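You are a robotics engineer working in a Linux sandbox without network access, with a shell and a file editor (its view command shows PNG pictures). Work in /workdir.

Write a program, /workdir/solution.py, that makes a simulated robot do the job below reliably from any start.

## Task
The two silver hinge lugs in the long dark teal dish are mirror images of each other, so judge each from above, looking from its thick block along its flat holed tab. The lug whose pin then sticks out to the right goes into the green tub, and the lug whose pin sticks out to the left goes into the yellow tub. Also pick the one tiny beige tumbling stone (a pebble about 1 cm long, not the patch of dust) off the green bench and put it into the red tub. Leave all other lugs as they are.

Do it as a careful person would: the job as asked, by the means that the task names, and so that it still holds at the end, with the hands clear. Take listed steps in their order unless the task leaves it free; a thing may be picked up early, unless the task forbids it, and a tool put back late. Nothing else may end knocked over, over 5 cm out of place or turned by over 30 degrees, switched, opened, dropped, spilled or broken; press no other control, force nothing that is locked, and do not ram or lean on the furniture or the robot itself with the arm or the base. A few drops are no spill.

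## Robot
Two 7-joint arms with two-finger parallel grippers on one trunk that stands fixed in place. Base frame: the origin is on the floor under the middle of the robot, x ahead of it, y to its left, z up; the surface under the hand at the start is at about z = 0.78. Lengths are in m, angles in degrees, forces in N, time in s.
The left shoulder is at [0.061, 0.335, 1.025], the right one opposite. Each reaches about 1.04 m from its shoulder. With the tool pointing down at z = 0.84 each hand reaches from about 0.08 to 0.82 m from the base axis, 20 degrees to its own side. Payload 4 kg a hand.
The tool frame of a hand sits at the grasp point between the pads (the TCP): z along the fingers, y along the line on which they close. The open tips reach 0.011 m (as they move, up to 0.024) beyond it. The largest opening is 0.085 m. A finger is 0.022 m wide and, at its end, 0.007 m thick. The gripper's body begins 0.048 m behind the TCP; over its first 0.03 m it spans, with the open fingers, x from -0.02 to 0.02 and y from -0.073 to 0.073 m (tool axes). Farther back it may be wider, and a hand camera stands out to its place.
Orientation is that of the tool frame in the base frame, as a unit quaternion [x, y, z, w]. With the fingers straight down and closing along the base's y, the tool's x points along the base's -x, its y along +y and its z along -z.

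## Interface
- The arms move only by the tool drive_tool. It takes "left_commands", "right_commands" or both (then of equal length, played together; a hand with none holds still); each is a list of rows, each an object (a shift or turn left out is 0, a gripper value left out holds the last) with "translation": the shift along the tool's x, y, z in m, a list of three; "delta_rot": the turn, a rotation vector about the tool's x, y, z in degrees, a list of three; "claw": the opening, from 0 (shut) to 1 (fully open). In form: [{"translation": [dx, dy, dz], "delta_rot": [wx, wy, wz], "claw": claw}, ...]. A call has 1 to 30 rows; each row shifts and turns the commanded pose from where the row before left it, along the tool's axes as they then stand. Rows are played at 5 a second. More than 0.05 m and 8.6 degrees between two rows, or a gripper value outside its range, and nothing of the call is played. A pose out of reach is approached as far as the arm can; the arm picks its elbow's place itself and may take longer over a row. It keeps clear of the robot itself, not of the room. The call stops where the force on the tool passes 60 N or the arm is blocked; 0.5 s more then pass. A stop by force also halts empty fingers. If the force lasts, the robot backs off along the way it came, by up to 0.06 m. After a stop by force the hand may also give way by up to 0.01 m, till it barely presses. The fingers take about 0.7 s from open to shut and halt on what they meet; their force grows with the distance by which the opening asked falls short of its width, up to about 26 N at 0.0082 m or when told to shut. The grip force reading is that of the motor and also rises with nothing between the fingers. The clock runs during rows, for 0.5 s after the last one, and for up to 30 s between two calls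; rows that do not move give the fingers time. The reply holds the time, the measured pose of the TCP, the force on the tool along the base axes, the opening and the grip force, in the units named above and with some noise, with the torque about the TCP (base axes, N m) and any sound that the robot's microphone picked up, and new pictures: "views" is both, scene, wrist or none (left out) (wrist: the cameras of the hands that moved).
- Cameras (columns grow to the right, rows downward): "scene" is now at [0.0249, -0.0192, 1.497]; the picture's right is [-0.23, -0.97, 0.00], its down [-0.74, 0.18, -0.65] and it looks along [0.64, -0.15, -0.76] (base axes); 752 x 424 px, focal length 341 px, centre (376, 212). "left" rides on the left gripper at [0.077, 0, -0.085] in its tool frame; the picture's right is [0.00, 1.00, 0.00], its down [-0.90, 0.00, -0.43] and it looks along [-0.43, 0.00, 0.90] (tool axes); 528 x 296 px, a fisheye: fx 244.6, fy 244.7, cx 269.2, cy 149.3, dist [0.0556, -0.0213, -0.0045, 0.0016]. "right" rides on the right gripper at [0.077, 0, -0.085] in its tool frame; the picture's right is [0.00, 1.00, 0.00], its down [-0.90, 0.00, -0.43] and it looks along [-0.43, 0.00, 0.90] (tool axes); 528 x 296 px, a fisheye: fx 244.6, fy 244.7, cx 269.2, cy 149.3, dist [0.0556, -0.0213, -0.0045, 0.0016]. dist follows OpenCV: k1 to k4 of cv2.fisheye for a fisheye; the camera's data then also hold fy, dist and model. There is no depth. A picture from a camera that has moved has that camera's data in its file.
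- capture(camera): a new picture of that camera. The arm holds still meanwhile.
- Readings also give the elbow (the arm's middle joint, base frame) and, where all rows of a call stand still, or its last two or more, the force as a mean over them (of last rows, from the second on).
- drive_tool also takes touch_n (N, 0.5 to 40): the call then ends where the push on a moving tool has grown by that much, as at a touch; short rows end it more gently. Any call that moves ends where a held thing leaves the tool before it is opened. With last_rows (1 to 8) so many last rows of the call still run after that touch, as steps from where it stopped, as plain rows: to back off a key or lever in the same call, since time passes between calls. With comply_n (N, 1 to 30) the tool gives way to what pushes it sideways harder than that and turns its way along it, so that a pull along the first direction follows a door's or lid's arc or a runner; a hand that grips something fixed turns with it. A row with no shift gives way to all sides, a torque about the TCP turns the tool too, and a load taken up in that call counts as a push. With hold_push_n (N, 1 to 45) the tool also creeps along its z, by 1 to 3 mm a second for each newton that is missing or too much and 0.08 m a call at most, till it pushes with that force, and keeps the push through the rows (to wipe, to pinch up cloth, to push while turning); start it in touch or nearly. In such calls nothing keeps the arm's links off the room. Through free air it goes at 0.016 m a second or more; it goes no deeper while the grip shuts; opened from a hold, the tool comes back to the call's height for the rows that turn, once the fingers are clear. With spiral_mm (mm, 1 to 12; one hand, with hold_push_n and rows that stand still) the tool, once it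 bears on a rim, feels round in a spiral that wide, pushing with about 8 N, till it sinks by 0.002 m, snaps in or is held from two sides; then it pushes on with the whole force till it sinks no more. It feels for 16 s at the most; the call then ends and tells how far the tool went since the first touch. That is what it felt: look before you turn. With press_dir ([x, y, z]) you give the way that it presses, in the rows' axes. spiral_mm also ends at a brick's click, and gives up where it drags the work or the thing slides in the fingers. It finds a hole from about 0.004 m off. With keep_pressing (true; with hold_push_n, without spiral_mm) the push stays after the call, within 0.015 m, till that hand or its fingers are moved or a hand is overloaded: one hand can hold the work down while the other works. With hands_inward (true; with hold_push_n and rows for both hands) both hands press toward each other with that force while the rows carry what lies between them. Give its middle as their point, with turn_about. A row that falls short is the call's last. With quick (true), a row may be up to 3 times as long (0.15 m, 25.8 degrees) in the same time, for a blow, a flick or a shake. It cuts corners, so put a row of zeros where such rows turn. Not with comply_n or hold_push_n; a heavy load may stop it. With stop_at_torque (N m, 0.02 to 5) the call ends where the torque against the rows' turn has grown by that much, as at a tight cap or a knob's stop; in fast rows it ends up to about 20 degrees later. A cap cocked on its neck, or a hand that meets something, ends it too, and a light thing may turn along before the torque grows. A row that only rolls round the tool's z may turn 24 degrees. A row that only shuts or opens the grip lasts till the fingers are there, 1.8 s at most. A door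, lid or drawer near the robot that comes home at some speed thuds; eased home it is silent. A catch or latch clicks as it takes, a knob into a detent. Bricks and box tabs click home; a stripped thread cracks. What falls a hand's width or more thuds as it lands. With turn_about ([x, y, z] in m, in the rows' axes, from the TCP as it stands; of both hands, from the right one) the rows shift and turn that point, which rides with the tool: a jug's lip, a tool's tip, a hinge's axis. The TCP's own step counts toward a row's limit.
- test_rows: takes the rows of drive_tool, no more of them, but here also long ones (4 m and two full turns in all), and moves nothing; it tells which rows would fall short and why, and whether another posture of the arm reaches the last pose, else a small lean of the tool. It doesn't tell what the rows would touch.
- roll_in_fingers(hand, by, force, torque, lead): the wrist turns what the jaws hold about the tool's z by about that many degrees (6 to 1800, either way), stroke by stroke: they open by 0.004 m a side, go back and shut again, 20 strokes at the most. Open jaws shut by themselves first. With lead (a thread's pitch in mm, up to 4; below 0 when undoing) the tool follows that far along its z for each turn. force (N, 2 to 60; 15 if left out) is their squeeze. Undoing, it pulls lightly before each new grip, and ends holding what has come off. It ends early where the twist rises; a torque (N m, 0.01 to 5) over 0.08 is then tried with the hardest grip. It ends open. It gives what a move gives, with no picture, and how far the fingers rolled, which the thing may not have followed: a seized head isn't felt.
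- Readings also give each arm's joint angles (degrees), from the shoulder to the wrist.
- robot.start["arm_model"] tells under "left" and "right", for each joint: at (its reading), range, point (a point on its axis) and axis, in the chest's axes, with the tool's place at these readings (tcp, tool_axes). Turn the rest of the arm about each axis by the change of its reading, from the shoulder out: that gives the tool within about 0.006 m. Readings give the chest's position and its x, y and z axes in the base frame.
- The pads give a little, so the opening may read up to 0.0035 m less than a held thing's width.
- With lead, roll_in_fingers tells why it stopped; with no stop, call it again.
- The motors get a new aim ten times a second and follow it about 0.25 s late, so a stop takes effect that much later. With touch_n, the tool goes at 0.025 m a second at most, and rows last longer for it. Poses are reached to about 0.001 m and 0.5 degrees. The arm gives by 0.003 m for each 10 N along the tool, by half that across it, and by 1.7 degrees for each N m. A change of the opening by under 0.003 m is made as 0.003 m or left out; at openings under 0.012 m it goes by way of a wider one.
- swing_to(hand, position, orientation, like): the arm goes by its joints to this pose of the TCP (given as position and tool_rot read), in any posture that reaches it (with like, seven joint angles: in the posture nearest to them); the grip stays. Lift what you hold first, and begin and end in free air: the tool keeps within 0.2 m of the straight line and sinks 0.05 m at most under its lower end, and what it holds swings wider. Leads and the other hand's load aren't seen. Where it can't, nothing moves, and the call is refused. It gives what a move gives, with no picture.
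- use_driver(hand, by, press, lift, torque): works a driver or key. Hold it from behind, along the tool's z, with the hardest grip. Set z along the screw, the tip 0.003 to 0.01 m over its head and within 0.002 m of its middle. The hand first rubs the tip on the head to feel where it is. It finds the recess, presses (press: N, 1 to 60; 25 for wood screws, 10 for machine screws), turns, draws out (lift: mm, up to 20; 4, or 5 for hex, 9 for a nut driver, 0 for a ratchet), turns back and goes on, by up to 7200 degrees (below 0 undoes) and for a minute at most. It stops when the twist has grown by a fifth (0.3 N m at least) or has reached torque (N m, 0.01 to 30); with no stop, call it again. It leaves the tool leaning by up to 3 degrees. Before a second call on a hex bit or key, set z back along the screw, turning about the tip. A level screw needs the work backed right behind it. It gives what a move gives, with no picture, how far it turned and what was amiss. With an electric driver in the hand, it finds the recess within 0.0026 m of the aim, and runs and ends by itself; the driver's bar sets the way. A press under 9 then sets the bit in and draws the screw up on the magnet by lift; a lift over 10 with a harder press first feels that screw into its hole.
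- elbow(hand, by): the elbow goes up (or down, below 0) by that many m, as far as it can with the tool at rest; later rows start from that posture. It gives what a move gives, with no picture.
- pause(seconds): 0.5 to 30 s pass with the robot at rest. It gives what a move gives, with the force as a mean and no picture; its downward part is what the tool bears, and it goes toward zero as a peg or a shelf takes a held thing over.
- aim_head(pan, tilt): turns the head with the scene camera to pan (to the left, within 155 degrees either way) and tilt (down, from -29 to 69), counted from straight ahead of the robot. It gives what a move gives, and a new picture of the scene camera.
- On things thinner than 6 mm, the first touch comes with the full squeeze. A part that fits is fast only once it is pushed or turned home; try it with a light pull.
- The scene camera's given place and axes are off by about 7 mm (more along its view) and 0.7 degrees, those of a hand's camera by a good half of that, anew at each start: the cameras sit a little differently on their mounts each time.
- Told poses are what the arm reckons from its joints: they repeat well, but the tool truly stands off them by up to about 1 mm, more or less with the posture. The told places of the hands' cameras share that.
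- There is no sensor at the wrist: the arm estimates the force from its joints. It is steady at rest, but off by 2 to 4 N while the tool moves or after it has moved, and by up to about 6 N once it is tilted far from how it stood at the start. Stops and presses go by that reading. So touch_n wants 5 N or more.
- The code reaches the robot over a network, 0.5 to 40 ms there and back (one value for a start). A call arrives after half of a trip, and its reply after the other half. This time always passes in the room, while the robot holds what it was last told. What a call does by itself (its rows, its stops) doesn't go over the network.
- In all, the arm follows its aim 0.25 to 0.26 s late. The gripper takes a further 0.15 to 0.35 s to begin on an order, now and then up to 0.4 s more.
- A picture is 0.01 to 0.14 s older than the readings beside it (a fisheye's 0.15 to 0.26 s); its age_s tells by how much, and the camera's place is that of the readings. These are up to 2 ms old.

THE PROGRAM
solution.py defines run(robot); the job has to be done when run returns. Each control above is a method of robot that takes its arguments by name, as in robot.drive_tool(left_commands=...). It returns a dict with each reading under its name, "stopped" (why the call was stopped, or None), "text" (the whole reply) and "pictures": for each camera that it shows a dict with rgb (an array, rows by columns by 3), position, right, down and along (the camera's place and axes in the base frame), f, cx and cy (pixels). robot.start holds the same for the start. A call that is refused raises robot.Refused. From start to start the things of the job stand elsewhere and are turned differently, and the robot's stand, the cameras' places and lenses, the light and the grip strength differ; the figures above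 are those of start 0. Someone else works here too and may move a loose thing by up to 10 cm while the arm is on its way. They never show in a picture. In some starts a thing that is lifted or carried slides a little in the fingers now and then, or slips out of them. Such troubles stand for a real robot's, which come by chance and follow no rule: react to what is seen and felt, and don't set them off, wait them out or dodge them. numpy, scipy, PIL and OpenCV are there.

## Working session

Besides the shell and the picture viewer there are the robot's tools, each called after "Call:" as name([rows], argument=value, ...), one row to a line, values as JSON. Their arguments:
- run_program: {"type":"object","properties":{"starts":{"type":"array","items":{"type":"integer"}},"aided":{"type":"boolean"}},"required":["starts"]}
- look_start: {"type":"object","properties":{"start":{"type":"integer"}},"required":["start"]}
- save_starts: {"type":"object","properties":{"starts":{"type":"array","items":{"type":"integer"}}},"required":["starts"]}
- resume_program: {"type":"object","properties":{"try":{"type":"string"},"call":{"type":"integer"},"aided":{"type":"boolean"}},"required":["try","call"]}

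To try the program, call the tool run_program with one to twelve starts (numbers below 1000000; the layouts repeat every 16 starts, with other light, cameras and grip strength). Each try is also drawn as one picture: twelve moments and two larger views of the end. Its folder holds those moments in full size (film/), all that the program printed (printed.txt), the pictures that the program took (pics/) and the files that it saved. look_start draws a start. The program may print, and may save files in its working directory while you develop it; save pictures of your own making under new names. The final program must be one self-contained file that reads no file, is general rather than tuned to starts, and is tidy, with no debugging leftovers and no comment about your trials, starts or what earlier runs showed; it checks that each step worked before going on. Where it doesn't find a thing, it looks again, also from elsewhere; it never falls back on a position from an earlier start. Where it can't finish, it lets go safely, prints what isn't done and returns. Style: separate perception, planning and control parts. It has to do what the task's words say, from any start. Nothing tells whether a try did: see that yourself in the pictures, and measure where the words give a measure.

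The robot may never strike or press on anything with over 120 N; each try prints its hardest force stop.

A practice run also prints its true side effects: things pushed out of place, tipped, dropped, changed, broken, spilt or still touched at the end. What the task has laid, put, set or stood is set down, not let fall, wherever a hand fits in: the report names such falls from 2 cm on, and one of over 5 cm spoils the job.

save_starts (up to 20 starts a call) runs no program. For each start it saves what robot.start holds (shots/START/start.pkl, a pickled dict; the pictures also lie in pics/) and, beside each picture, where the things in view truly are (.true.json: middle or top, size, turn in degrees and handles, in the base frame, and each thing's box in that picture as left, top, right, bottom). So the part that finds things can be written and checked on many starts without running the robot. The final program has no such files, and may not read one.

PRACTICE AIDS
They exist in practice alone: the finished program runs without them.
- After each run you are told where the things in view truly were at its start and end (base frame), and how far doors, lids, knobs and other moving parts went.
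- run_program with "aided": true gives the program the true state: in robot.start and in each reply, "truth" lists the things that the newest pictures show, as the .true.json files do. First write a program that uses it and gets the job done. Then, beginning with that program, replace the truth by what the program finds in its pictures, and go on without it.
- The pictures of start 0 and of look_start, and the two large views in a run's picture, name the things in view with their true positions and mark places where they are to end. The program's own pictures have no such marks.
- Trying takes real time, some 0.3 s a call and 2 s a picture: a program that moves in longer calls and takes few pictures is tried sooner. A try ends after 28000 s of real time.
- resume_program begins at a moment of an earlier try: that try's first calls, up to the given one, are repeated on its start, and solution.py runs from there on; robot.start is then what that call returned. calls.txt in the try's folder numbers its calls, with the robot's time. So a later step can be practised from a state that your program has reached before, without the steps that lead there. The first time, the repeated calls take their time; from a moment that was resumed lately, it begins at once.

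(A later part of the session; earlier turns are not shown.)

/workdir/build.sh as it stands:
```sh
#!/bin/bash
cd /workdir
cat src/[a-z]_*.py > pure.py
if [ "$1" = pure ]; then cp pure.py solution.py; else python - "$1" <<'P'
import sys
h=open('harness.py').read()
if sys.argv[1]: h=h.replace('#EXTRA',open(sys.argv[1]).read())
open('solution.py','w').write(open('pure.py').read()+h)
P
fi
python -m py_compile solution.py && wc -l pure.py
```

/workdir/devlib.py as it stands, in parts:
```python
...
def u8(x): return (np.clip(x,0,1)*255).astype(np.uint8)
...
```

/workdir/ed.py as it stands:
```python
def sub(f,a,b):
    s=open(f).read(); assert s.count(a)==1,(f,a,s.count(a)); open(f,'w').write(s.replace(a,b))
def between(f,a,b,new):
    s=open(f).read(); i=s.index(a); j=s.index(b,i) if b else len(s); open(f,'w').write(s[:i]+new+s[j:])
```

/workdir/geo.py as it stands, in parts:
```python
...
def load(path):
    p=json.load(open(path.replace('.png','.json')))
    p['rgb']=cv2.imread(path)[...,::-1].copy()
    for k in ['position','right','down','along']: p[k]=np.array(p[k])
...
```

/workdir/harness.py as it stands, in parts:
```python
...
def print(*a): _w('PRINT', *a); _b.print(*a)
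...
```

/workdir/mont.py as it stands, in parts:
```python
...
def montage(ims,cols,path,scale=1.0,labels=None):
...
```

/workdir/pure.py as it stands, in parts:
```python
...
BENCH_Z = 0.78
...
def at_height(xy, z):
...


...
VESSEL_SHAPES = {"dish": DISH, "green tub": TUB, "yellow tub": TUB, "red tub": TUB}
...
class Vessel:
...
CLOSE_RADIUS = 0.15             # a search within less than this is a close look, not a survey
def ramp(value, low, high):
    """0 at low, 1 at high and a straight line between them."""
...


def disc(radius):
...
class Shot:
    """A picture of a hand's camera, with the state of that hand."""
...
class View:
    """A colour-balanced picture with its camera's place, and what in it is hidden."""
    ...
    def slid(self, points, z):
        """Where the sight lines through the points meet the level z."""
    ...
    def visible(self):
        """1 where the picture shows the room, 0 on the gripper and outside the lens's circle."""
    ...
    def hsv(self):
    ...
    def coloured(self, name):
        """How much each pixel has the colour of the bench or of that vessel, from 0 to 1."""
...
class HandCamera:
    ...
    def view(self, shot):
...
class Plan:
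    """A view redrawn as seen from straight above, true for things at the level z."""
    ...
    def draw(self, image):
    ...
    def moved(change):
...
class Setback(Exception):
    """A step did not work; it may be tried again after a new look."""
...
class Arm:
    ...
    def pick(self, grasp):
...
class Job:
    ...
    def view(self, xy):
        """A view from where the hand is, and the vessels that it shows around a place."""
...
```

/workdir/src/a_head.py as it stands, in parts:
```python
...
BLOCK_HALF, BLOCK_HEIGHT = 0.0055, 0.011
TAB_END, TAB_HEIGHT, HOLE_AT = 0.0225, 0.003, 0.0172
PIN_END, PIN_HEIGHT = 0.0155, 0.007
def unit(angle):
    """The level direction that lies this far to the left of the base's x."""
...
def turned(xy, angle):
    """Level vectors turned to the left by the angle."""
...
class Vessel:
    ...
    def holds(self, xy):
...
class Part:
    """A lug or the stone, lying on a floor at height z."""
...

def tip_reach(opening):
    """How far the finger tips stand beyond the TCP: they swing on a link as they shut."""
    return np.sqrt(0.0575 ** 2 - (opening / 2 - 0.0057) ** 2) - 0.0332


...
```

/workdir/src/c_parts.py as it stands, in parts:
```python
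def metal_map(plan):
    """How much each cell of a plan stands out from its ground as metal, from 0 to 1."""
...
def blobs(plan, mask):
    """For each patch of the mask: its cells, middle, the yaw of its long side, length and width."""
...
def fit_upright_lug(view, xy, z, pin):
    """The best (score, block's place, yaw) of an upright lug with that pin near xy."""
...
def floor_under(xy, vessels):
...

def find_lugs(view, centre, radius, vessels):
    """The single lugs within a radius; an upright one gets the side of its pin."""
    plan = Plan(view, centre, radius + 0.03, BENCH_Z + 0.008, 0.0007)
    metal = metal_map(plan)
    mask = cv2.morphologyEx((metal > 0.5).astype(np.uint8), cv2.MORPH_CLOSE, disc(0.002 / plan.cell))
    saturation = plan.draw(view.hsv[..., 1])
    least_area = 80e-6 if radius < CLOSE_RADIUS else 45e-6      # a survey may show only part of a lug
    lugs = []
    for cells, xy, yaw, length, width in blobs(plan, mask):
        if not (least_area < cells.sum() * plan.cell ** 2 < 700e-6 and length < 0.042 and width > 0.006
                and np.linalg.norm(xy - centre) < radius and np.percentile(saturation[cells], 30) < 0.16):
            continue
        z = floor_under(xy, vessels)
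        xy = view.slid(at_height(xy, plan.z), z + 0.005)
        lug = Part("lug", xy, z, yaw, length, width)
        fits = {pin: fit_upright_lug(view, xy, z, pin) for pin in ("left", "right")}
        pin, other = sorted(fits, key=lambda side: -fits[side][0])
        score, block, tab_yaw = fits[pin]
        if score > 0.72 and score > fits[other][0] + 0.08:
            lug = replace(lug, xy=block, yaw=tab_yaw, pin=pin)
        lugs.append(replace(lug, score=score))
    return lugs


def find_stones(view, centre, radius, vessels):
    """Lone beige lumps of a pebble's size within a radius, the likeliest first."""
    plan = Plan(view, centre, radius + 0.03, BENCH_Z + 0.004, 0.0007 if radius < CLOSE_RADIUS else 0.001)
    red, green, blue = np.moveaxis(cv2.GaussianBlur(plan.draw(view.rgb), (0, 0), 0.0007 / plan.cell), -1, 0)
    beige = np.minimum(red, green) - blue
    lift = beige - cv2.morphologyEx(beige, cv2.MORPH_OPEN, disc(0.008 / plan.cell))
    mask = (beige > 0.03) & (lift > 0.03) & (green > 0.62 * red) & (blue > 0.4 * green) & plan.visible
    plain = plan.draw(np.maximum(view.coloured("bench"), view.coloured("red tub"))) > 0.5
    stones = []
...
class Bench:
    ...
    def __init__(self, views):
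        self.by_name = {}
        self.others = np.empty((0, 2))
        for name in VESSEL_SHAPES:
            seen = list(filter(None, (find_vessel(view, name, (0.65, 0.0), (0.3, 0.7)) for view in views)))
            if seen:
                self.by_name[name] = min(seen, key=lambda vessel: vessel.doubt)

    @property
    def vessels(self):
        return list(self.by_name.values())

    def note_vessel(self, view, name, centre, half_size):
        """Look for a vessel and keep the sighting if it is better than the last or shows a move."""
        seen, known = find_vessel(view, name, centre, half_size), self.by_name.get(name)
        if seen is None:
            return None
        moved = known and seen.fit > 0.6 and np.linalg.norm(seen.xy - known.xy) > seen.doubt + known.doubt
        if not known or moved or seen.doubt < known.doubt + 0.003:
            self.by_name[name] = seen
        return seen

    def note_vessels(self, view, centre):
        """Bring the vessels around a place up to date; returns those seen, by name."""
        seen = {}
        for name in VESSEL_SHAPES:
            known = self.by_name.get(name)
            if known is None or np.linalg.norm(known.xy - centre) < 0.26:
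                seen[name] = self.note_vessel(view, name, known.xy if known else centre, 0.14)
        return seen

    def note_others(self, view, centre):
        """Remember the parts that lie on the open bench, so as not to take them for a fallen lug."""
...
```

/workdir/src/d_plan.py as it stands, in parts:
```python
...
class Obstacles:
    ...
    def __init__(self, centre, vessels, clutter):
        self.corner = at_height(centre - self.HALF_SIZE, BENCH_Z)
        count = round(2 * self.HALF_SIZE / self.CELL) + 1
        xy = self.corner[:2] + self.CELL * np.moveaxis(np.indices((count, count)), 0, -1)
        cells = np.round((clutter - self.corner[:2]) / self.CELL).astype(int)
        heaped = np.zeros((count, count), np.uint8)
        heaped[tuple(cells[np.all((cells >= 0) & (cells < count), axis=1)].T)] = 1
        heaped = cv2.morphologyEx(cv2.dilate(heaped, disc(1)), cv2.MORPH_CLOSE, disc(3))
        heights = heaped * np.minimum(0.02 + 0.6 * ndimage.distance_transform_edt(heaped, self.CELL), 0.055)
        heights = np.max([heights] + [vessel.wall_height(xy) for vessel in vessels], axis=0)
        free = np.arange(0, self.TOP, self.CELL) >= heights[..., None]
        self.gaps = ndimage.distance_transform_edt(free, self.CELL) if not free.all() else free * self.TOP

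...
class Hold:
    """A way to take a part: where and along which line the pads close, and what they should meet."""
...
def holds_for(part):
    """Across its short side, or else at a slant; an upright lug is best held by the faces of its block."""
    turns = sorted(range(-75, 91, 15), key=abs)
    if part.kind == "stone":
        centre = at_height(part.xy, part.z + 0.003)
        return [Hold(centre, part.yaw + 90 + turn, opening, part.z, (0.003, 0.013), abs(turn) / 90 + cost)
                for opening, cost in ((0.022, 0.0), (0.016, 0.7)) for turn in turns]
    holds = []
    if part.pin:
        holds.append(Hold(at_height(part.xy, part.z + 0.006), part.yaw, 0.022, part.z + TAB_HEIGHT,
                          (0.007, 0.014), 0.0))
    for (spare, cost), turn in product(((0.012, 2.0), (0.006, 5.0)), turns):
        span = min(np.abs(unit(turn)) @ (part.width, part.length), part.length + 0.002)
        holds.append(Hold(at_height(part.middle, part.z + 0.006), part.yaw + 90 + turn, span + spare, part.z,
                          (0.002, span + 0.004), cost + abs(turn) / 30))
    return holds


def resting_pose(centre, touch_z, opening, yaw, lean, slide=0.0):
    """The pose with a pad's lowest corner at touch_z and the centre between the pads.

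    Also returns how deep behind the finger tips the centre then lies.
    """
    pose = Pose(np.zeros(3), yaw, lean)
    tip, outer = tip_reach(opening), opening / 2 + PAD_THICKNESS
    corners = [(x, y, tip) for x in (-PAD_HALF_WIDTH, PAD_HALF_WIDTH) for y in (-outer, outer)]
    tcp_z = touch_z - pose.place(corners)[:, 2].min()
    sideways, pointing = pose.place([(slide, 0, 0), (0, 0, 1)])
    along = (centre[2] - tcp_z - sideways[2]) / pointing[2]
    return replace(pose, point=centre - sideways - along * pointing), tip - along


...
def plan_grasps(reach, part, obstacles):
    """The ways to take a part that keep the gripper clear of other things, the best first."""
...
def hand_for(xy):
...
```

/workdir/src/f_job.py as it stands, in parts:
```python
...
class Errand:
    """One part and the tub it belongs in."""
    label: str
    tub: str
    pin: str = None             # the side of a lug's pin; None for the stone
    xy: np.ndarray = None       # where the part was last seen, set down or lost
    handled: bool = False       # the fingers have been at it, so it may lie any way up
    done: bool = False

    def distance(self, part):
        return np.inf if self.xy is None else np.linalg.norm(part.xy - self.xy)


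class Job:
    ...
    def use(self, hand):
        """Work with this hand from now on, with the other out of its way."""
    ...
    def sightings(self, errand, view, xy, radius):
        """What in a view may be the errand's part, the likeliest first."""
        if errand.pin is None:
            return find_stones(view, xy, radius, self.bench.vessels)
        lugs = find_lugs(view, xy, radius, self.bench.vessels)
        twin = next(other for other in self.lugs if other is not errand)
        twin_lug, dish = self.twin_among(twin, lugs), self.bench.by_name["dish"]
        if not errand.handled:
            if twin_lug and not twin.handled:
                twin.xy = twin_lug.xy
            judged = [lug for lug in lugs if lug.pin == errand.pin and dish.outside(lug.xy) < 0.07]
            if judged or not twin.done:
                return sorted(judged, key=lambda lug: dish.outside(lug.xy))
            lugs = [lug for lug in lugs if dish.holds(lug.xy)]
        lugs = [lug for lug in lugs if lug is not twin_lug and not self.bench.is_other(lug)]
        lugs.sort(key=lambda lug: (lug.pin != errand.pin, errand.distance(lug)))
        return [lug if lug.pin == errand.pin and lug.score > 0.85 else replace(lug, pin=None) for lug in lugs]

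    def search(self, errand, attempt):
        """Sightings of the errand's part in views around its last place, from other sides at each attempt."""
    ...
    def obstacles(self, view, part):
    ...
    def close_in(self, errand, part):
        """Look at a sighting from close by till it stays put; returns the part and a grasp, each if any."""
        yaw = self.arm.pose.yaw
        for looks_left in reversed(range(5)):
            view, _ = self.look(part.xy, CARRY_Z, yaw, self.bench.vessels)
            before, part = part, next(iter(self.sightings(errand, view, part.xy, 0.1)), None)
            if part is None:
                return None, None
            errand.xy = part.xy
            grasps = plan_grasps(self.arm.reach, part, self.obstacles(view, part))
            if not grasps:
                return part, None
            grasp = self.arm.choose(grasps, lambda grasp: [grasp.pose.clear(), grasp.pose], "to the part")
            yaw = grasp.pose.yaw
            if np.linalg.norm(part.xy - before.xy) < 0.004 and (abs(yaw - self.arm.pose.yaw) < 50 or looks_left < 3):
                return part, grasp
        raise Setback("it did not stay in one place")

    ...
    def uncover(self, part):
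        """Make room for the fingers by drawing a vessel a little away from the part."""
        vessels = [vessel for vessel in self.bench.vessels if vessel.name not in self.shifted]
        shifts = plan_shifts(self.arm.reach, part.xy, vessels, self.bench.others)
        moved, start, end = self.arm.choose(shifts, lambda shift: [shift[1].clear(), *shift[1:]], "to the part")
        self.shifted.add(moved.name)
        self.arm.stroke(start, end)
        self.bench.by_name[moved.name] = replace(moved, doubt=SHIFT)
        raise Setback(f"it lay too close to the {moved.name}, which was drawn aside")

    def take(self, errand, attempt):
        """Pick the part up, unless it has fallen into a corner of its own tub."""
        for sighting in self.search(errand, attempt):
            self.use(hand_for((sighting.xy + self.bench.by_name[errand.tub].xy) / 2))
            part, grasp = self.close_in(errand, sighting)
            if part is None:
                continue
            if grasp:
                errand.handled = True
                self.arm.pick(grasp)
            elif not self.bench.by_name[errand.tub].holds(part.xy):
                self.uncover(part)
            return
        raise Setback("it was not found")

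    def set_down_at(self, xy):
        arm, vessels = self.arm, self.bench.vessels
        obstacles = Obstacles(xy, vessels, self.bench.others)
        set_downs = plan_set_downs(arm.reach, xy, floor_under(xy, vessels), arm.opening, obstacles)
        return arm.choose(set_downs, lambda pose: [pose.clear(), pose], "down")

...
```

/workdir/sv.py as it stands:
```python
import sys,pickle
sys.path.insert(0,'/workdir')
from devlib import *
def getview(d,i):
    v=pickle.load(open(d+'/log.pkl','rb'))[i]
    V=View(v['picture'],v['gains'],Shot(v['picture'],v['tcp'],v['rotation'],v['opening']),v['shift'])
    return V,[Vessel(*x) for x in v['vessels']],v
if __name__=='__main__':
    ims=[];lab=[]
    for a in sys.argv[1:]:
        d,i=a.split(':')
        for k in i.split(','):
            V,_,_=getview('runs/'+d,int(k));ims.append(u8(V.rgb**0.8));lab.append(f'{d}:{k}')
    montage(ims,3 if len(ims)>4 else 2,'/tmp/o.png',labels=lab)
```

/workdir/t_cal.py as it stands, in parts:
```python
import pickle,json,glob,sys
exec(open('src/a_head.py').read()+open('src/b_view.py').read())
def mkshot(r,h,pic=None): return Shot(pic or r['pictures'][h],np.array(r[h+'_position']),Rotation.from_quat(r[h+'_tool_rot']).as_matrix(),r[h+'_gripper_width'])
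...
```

View /tmp/o.png

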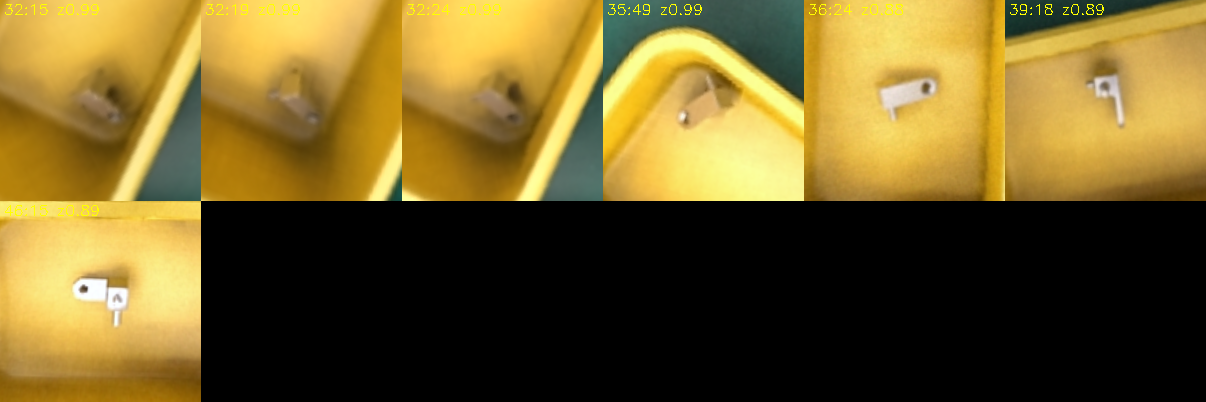

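```bash
cd /workdir && python - <<'E'
from ed import *
f='src/c_parts.py'
between(f,'def metal_map','def blobs','''def metal_map(plan):
    """How much each cell of a plan stands out from its ground as bright or grey metal, from 0 to 1."""
    rgb = plan.draw(plan.view.rgb)
    rgb[~plan.visible] = np.median(rgb[plan.visible], axis=0) if plan.visible.any() else 0
    smooth = cv2.GaussianBlur(rgb, (0, 0), 0.0005 / plan.cell)
    white = smooth.min(axis=2)
    saturation = np.ptp(smooth, axis=2) / (smooth.max(axis=2) + 0.01)
    ground = disc(0.010 / plan.cell)
    bright = ramp(cv2.morphologyEx(white, cv2.MORPH_TOPHAT, ground), 0.06, 0.30) * ramp(saturation, 0.45, 0.3)
    grey = ramp(cv2.morphologyEx(saturation, cv2.MORPH_BLACKHAT, ground), 0.10, 0.35) * ramp(saturation, 0.25, 0.12)
    return np.maximum(bright, grey) * (1 - plan.draw(plan.view.coloured("dish"))) * plan.visible


''')
E
cat > /tmp/b.py <<'E'
import sys,glob
sys.path.insert(0,'/workdir')
from sv import *
from multiprocessing import Pool
def job(d):
    out=[]
    L=pickle.load(open(d+'/log.pkl','rb'));done=set()
    for i,v in enumerate(L):
        key=(tuple(v['tcp'].round(2)),len(v['truth']))
        if key in done or v['hand']!='right': continue
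        done.add(key)
        ves=[Vessel(*x) for x in v['vessels']];red=[x for x in ves if x.name=='red tub'][0]
        T=[t for t in v['truth'] if 'hinge lug' in t['name']]
        V=View(v['picture'],v['gains'],Shot(v['picture'],v['tcp'],v['rotation'],v['opening']),v['shift'])
        close=v['tcp'][2]<0.95
        plan=Plan(V,v['xy'],(0.1 if close else 0.2)+0.03,BENCH_Z+0.008,0.0007)
        metal=metal_map(plan)
        plain=plan.draw(np.max([V.coloured(n) for n in ('bench',*VESSEL_SHAPES)],axis=0))>0.5
        for l in find_lugs(V,v['xy'],0.1 if close else 0.2,ves):
            ds=[np.linalg.norm(np.array(t['centre'][:2])-l.middle) for t in T]
            k=int(np.argmin(ds)) if ds else None
            if k is None or ds[k]>0.014: cls='false'
            else:
                c=np.array(T[k]['centre'][:2]);nb=sum(np.linalg.norm(np.array(t['centre'][:2])-c)<0.06 for t in T)
                cls='heap' if nb>2 else 'true'
            dist=np.linalg.norm(plan.xy-V.slid(at_height(l.middle,l.z+0.005),plan.z),axis=-1)
            ring=(dist>0.019)&(dist<0.028)&plan.visible
            wide=(dist>0.019)&(dist<0.045)&plan.visible
            out.append((d[5:],i,cls,close,l.xy,plain[ring].mean() if ring.any() else 0,(metal[wide]>0.5).sum()*0.49,l.score,l.z>BENCH_Z,plain[wide].mean() if wide.any() else 0))
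    return out
ds=[d for d in sorted(glob.glob('/workdir/runs/009*')+glob.glob('/workdir/runs/01[05]*')) if not d.endswith('010_start41')]
ds=[d[9:] for d in ds]
with Pool(8) as p: R=sum(p.map(job,ds),[])
pickle.dump(R,open('/tmp/R.pkl','wb'))
for cls in ('true','heap','false'):
  for close in (True,False):
    A=np.array([(r[5],r[6],r[7],r[9]) for r in R if r[2]==cls and r[3]==close])
    if len(A): print(cls,close,len(A),'\n',np.percentile(A,[0,2,10,50,90,98,100],axis=0).T.round(2))
E
nproc; time python /tmp/b.py
```

```text
2
true True 163 
 [[  0.5    0.55   0.62   0.82   1.     1.     1.  ]
 [  0.     0.     0.     0.     2.35  61.17 298.9 ]
 [  0.54   0.61   0.66   0.96   0.98   0.98   0.99]
 [  0.63   0.7    0.75   0.87   1.     1.     1.  ]]
true False 210 
 [[  0.56   0.61   0.69   0.92   1.     1.     1.  ]
 [  0.     0.     0.     0.    13.33  83.4  109.76]
 [  0.56   0.6    0.64   0.94   0.97   0.98   0.99]
 [  0.73   0.74   0.79   0.94   1.     1.     1.  ]]
heap False 5 
 [[5.20000e-01 5.20000e-01 5.30000e-01 6.50000e-01 6.90000e-01 6.90000e-01
  7.00000e-01]
 [1.13827e+03 1.14141e+03 1.15395e+03 1.48029e+03 1.49822e+03 1.50465e+03
  1.50626e+03]
 [4.30000e-01 4.40000e-01 4.80000e-01 5.70000e-01 6.70000e-01 7.10000e-01
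  7.20000e-01]
 [5.70000e-01 5.70000e-01 5.80000e-01 6.20000e-01 6.50000e-01 6.60000e-01
  6.60000e-01]]
false True 90 
 [[0.00000e+00 0.00000e+00 0.00000e+00 7.80000e-01 1.00000e+00 1.00000e+00
  1.00000e+00]
 [0.00000e+00 0.00000e+00 0.00000e+00 8.35400e+01 2.51660e+02 3.88300e+02
  2.55486e+03]
 [3.70000e-01 4.20000e-01 4.70000e-01 5.40000e-01 5.90000e-01 7.00000e-01
  7.70000e-01]
 [0.00000e+00 0.00000e+00 0.00000e+00 8.50000e-01 9.80000e-01 1.00000e+00
  1.00000e+00]]
false False 179 
 [[0.00000e+00 0.00000e+00 0.00000e+00 5.90000e-01 7.30000e-01 9.60000e-01
  1.00000e+00]
 [0.00000e+00 0.00000e+00 1.01900e+01 1.73460e+02 9.99600e+02 1.59062e+03
  2.22068e+03]
 [3.50000e-01 3.80000e-01 4.10000e-01 5.10000e-01 6.90000e-01 8.00000e-01
  8.30000e-01]
 [0.00000e+00 1.00000e-02 1.10000e-01 6.50000e-01 7.90000e-01 9.80000e-01
  1.00000e+00]]
real	2m3.720s
user	3m5.182s
sys	0m11.387s
```

```bash
cd /workdir && cat > /tmp/c.py <<'E'
import sys,glob,random
sys.path.insert(0,'/workdir')
from sv import *
R=pickle.load(open('/tmp/R.pkl','rb'))
F=[r for r in R if r[2]=='false' and r[9]>0.55 and r[6]<350]
print(len(F),sum(r[3] for r in F))
random.seed(1);random.shuffle(F)
F=sorted(F[:40],key=lambda r:(r[3],r[0]))
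ims=[];lab=[]
for r in F:
    V,ves,v=getview('runs/'+r[0],r[1])
    P=Plan(V,r[4],0.04,BENCH_Z+0.008,0.0006)
    ims.append(u8(P.draw(V.rgb)));lab.append(f'{"C" if r[3] else "S"} {r[6]:.0f} {r[7]:.2f} {r[9]:.1f}')
montage(ims,10,'/tmp/o.png',labels=lab)
E
python /tmp/c.py
```

```text
156 52
```

View /tmp/o.png

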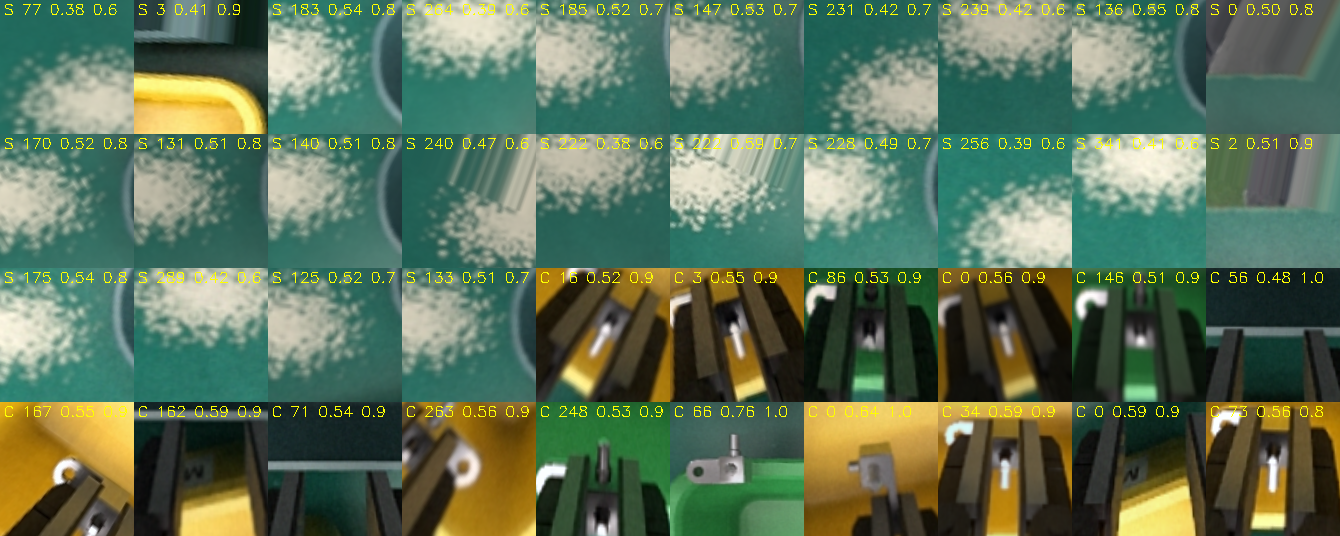

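```bash
cd /workdir && python - <<'E'
from ed import *
f='src/a_head.py'
between(f,'''    @property
    def middle(self):''','def tip_reach','''    @property
    def outline(self):
        """Its outermost points, seen from above."""
        if self.pin:
            side = 1 if self.pin == "left" else -1
            points = [(along, across) for along in (-BLOCK_HALF, TAB_END - 0.002) for across in (-BLOCK_HALF, BLOCK_HALF)]
            points += [(TAB_END, 0.0), (0.0, side * PIN_END)]
        else:
            points = np.array(list(product((-0.5, 0.5), repeat=2))) * (self.length, self.width)
        return self.xy + turned(np.array(points), self.yaw)

    @property
    def middle(self):
        return self.outline.mean(axis=0)


''')
sub(f,'''            points = [(along, across) for along in (-BLOCK_HALF, TAB_END - 0.002) for across in (-BLOCK_HALF, BLOCK_HALF)]
            points += [(TAB_END, 0.0), (0.0, side * PIN_END)]
''','''            points = [*product((-BLOCK_HALF, TAB_END), (-BLOCK_HALF, BLOCK_HALF)), (0.0, side * PIN_END)]
''')
f='src/c_parts.py'
between(f,'def find_lugs','def find_stones','''def find_lugs(view, centre, radius, vessels):
    """The single lugs within a radius; an upright one gets the side of its pin."""
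    plan = Plan(view, centre, radius + 0.03, BENCH_Z + 0.008, 0.0007)
    mask = cv2.morphologyEx((metal_map(plan) > 0.5).astype(np.uint8), cv2.MORPH_CLOSE, disc(0.002 / plan.cell))
    saturation = plan.draw(view.hsv[..., 1])
    plain = plan.draw(np.max([view.coloured(name) for name in ("bench", *VESSEL_SHAPES)], axis=0)) > 0.5
    least_area = 80e-6 if radius < CLOSE_RADIUS else 45e-6      # a survey may show only part of a lug
    lugs = []
    for cells, xy, yaw, length, width in blobs(plan, mask):
        if not (least_area < cells.sum() * plan.cell ** 2 < 700e-6 and length < 0.042 and width > 0.006
                and np.linalg.norm(xy - centre) < radius and np.percentile(saturation[cells], 30) < 0.16):
            continue
        around = (np.abs(np.linalg.norm(plan.xy - xy, axis=-1) - 0.032) < 0.013) & plan.visible
        alone = plain[around].sum() > 0.55 * around.sum() and mask[around].sum() * plan.cell ** 2 < 700e-6
        z = floor_under(xy, vessels)
        if z == BENCH_Z and not alone:                          # in a heap, or beyond the bench's edge
            continue
        xy = view.slid(at_height(xy, plan.z), z + 0.005)
        fits = {pin: fit_upright_lug(view, xy, z, pin) for pin in ("left", "right")}
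        pin, other = sorted(fits, key=lambda side: -fits[side][0])
        score, block, tab_yaw = fits[pin]
        if score > 0.72 and score > fits[other][0] + 0.08:
            lugs.append(Part("lug", block, z, tab_yaw, BLOCK_HALF + TAB_END, BLOCK_HALF + PIN_END, score, pin))
        else:
            lugs.append(Part("lug", xy, z, yaw, length, width, score))
    return lugs


''')
f='src/d_plan.py'
between(f,'''    for (spare, cost), turn in product(((0.012, 2.0)''','def resting_pose','''    for (spare, cost), turn in product(((0.012, 2.0), (0.006, 5.0)), turns):
        closing = unit(part.yaw + 90 + turn)
        extent = (part.outline - part.xy) @ closing
        centre = part.xy + closing * (extent.min() + extent.max()) / 2
        span = min(np.ptp(extent), part.length + 0.002)
        holds.append(Hold(at_height(centre, part.z + 0.006), part.yaw + 90 + turn, span + spare, part.z,
                          (0.002, span + 0.004), cost + abs(turn) / 30))
    return holds


''')
sub(f,"cv2.morphologyEx(cv2.dilate(heaped, disc(1)), cv2.MORPH_CLOSE, disc(3))","cv2.morphologyEx(heaped, cv2.MORPH_CLOSE, disc(4))")
E
grep -n "replace(lug, pin=None)" src/f_job.py
```

```text
122:        return [lug if lug.pin == errand.pin and lug.score > 0.85 else replace(lug, pin=None) for lug in lugs]
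```

```bash
cd /workdir && python - <<'E'
from ed import *
f='src/f_job.py'
sub(f,'''        return [lug if lug.pin == errand.pin and lug.score > 0.85 else replace(lug, pin=None) for lug in lugs]
''','''        return [lug if lug.pin == errand.pin and lug.score > 0.85 else replace(lug, xy=lug.middle, pin=None)
                for lug in lugs]
''')
sub(f,'''    handled: bool = False       # the fingers have been at it, so it may lie any way up
    done: bool = False

''','''    tried: list = field(default_factory=list)       # the poses in which the fingers have been at it
    done: bool = False

    @property
    def handled(self):
        """Once handled, a part may lie anywhere and any way up."""
        return bool(self.tried)

    def repeats(self, grasp):
        """How often this very grasp has been tried."""
        return sum(distance < 0.003 and turn < 5 for distance, turn in map(grasp.pose.gap, self.tried))

''')
sub(f,"grasps = plan_grasps(self.arm.reach, part, self.obstacles(view, part))","grasps = sorted(plan_grasps(self.arm.reach, part, self.obstacles(view, part)), key=errand.repeats)")
between(f,'    def take(self','    def set_down_at','''    def take(self, errand, attempt):
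        """Pick the part up, unless it has already slipped into its own tub."""
        for sighting in self.search(errand, attempt):
            self.use(hand_for((sighting.xy + self.bench.by_name[errand.tub].xy) / 2))
            part, grasp = self.close_in(errand, sighting)
            if part is None:
                continue
            if self.bench.by_name[errand.tub].holds(part.xy):
                return
            if grasp is None:
                self.uncover(part)
            errand.tried.append(grasp.pose)
            self.arm.pick(grasp)
            return
        raise Setback("it was not found")

''')
E
./build.sh x_drop.py
```

```text
1323 pure.py
```

```bash
cd /workdir && python - <<'E'
from ed import *
f='src/f_job.py'
sub(f,'''        raise Setback(f"it lay too close to the {moved.name}, which was drawn aside")
''','''        return moved
''')
sub(f,'''"""Make room for the fingers by drawing a vessel a little away from the part."""''','''"""Make room for the fingers by drawing a vessel a little away from the part; returns that vessel."""''')
sub(f,'''                self.uncover(part)
''','''                moved = self.uncover(part)
                raise Setback(f"it lay too close to the {moved.name}, which was drawn aside")
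''')
sub(f,'''            return find_stones(view, xy, radius, self.bench.vessels)
''','''            stones = find_stones(view, xy, radius, self.bench.vessels)
            return [stone for stone in stones if errand.handled or stone.z == BENCH_Z]
''')
E
./build.sh x_drop.py
```

```text
1325 pure.py
```

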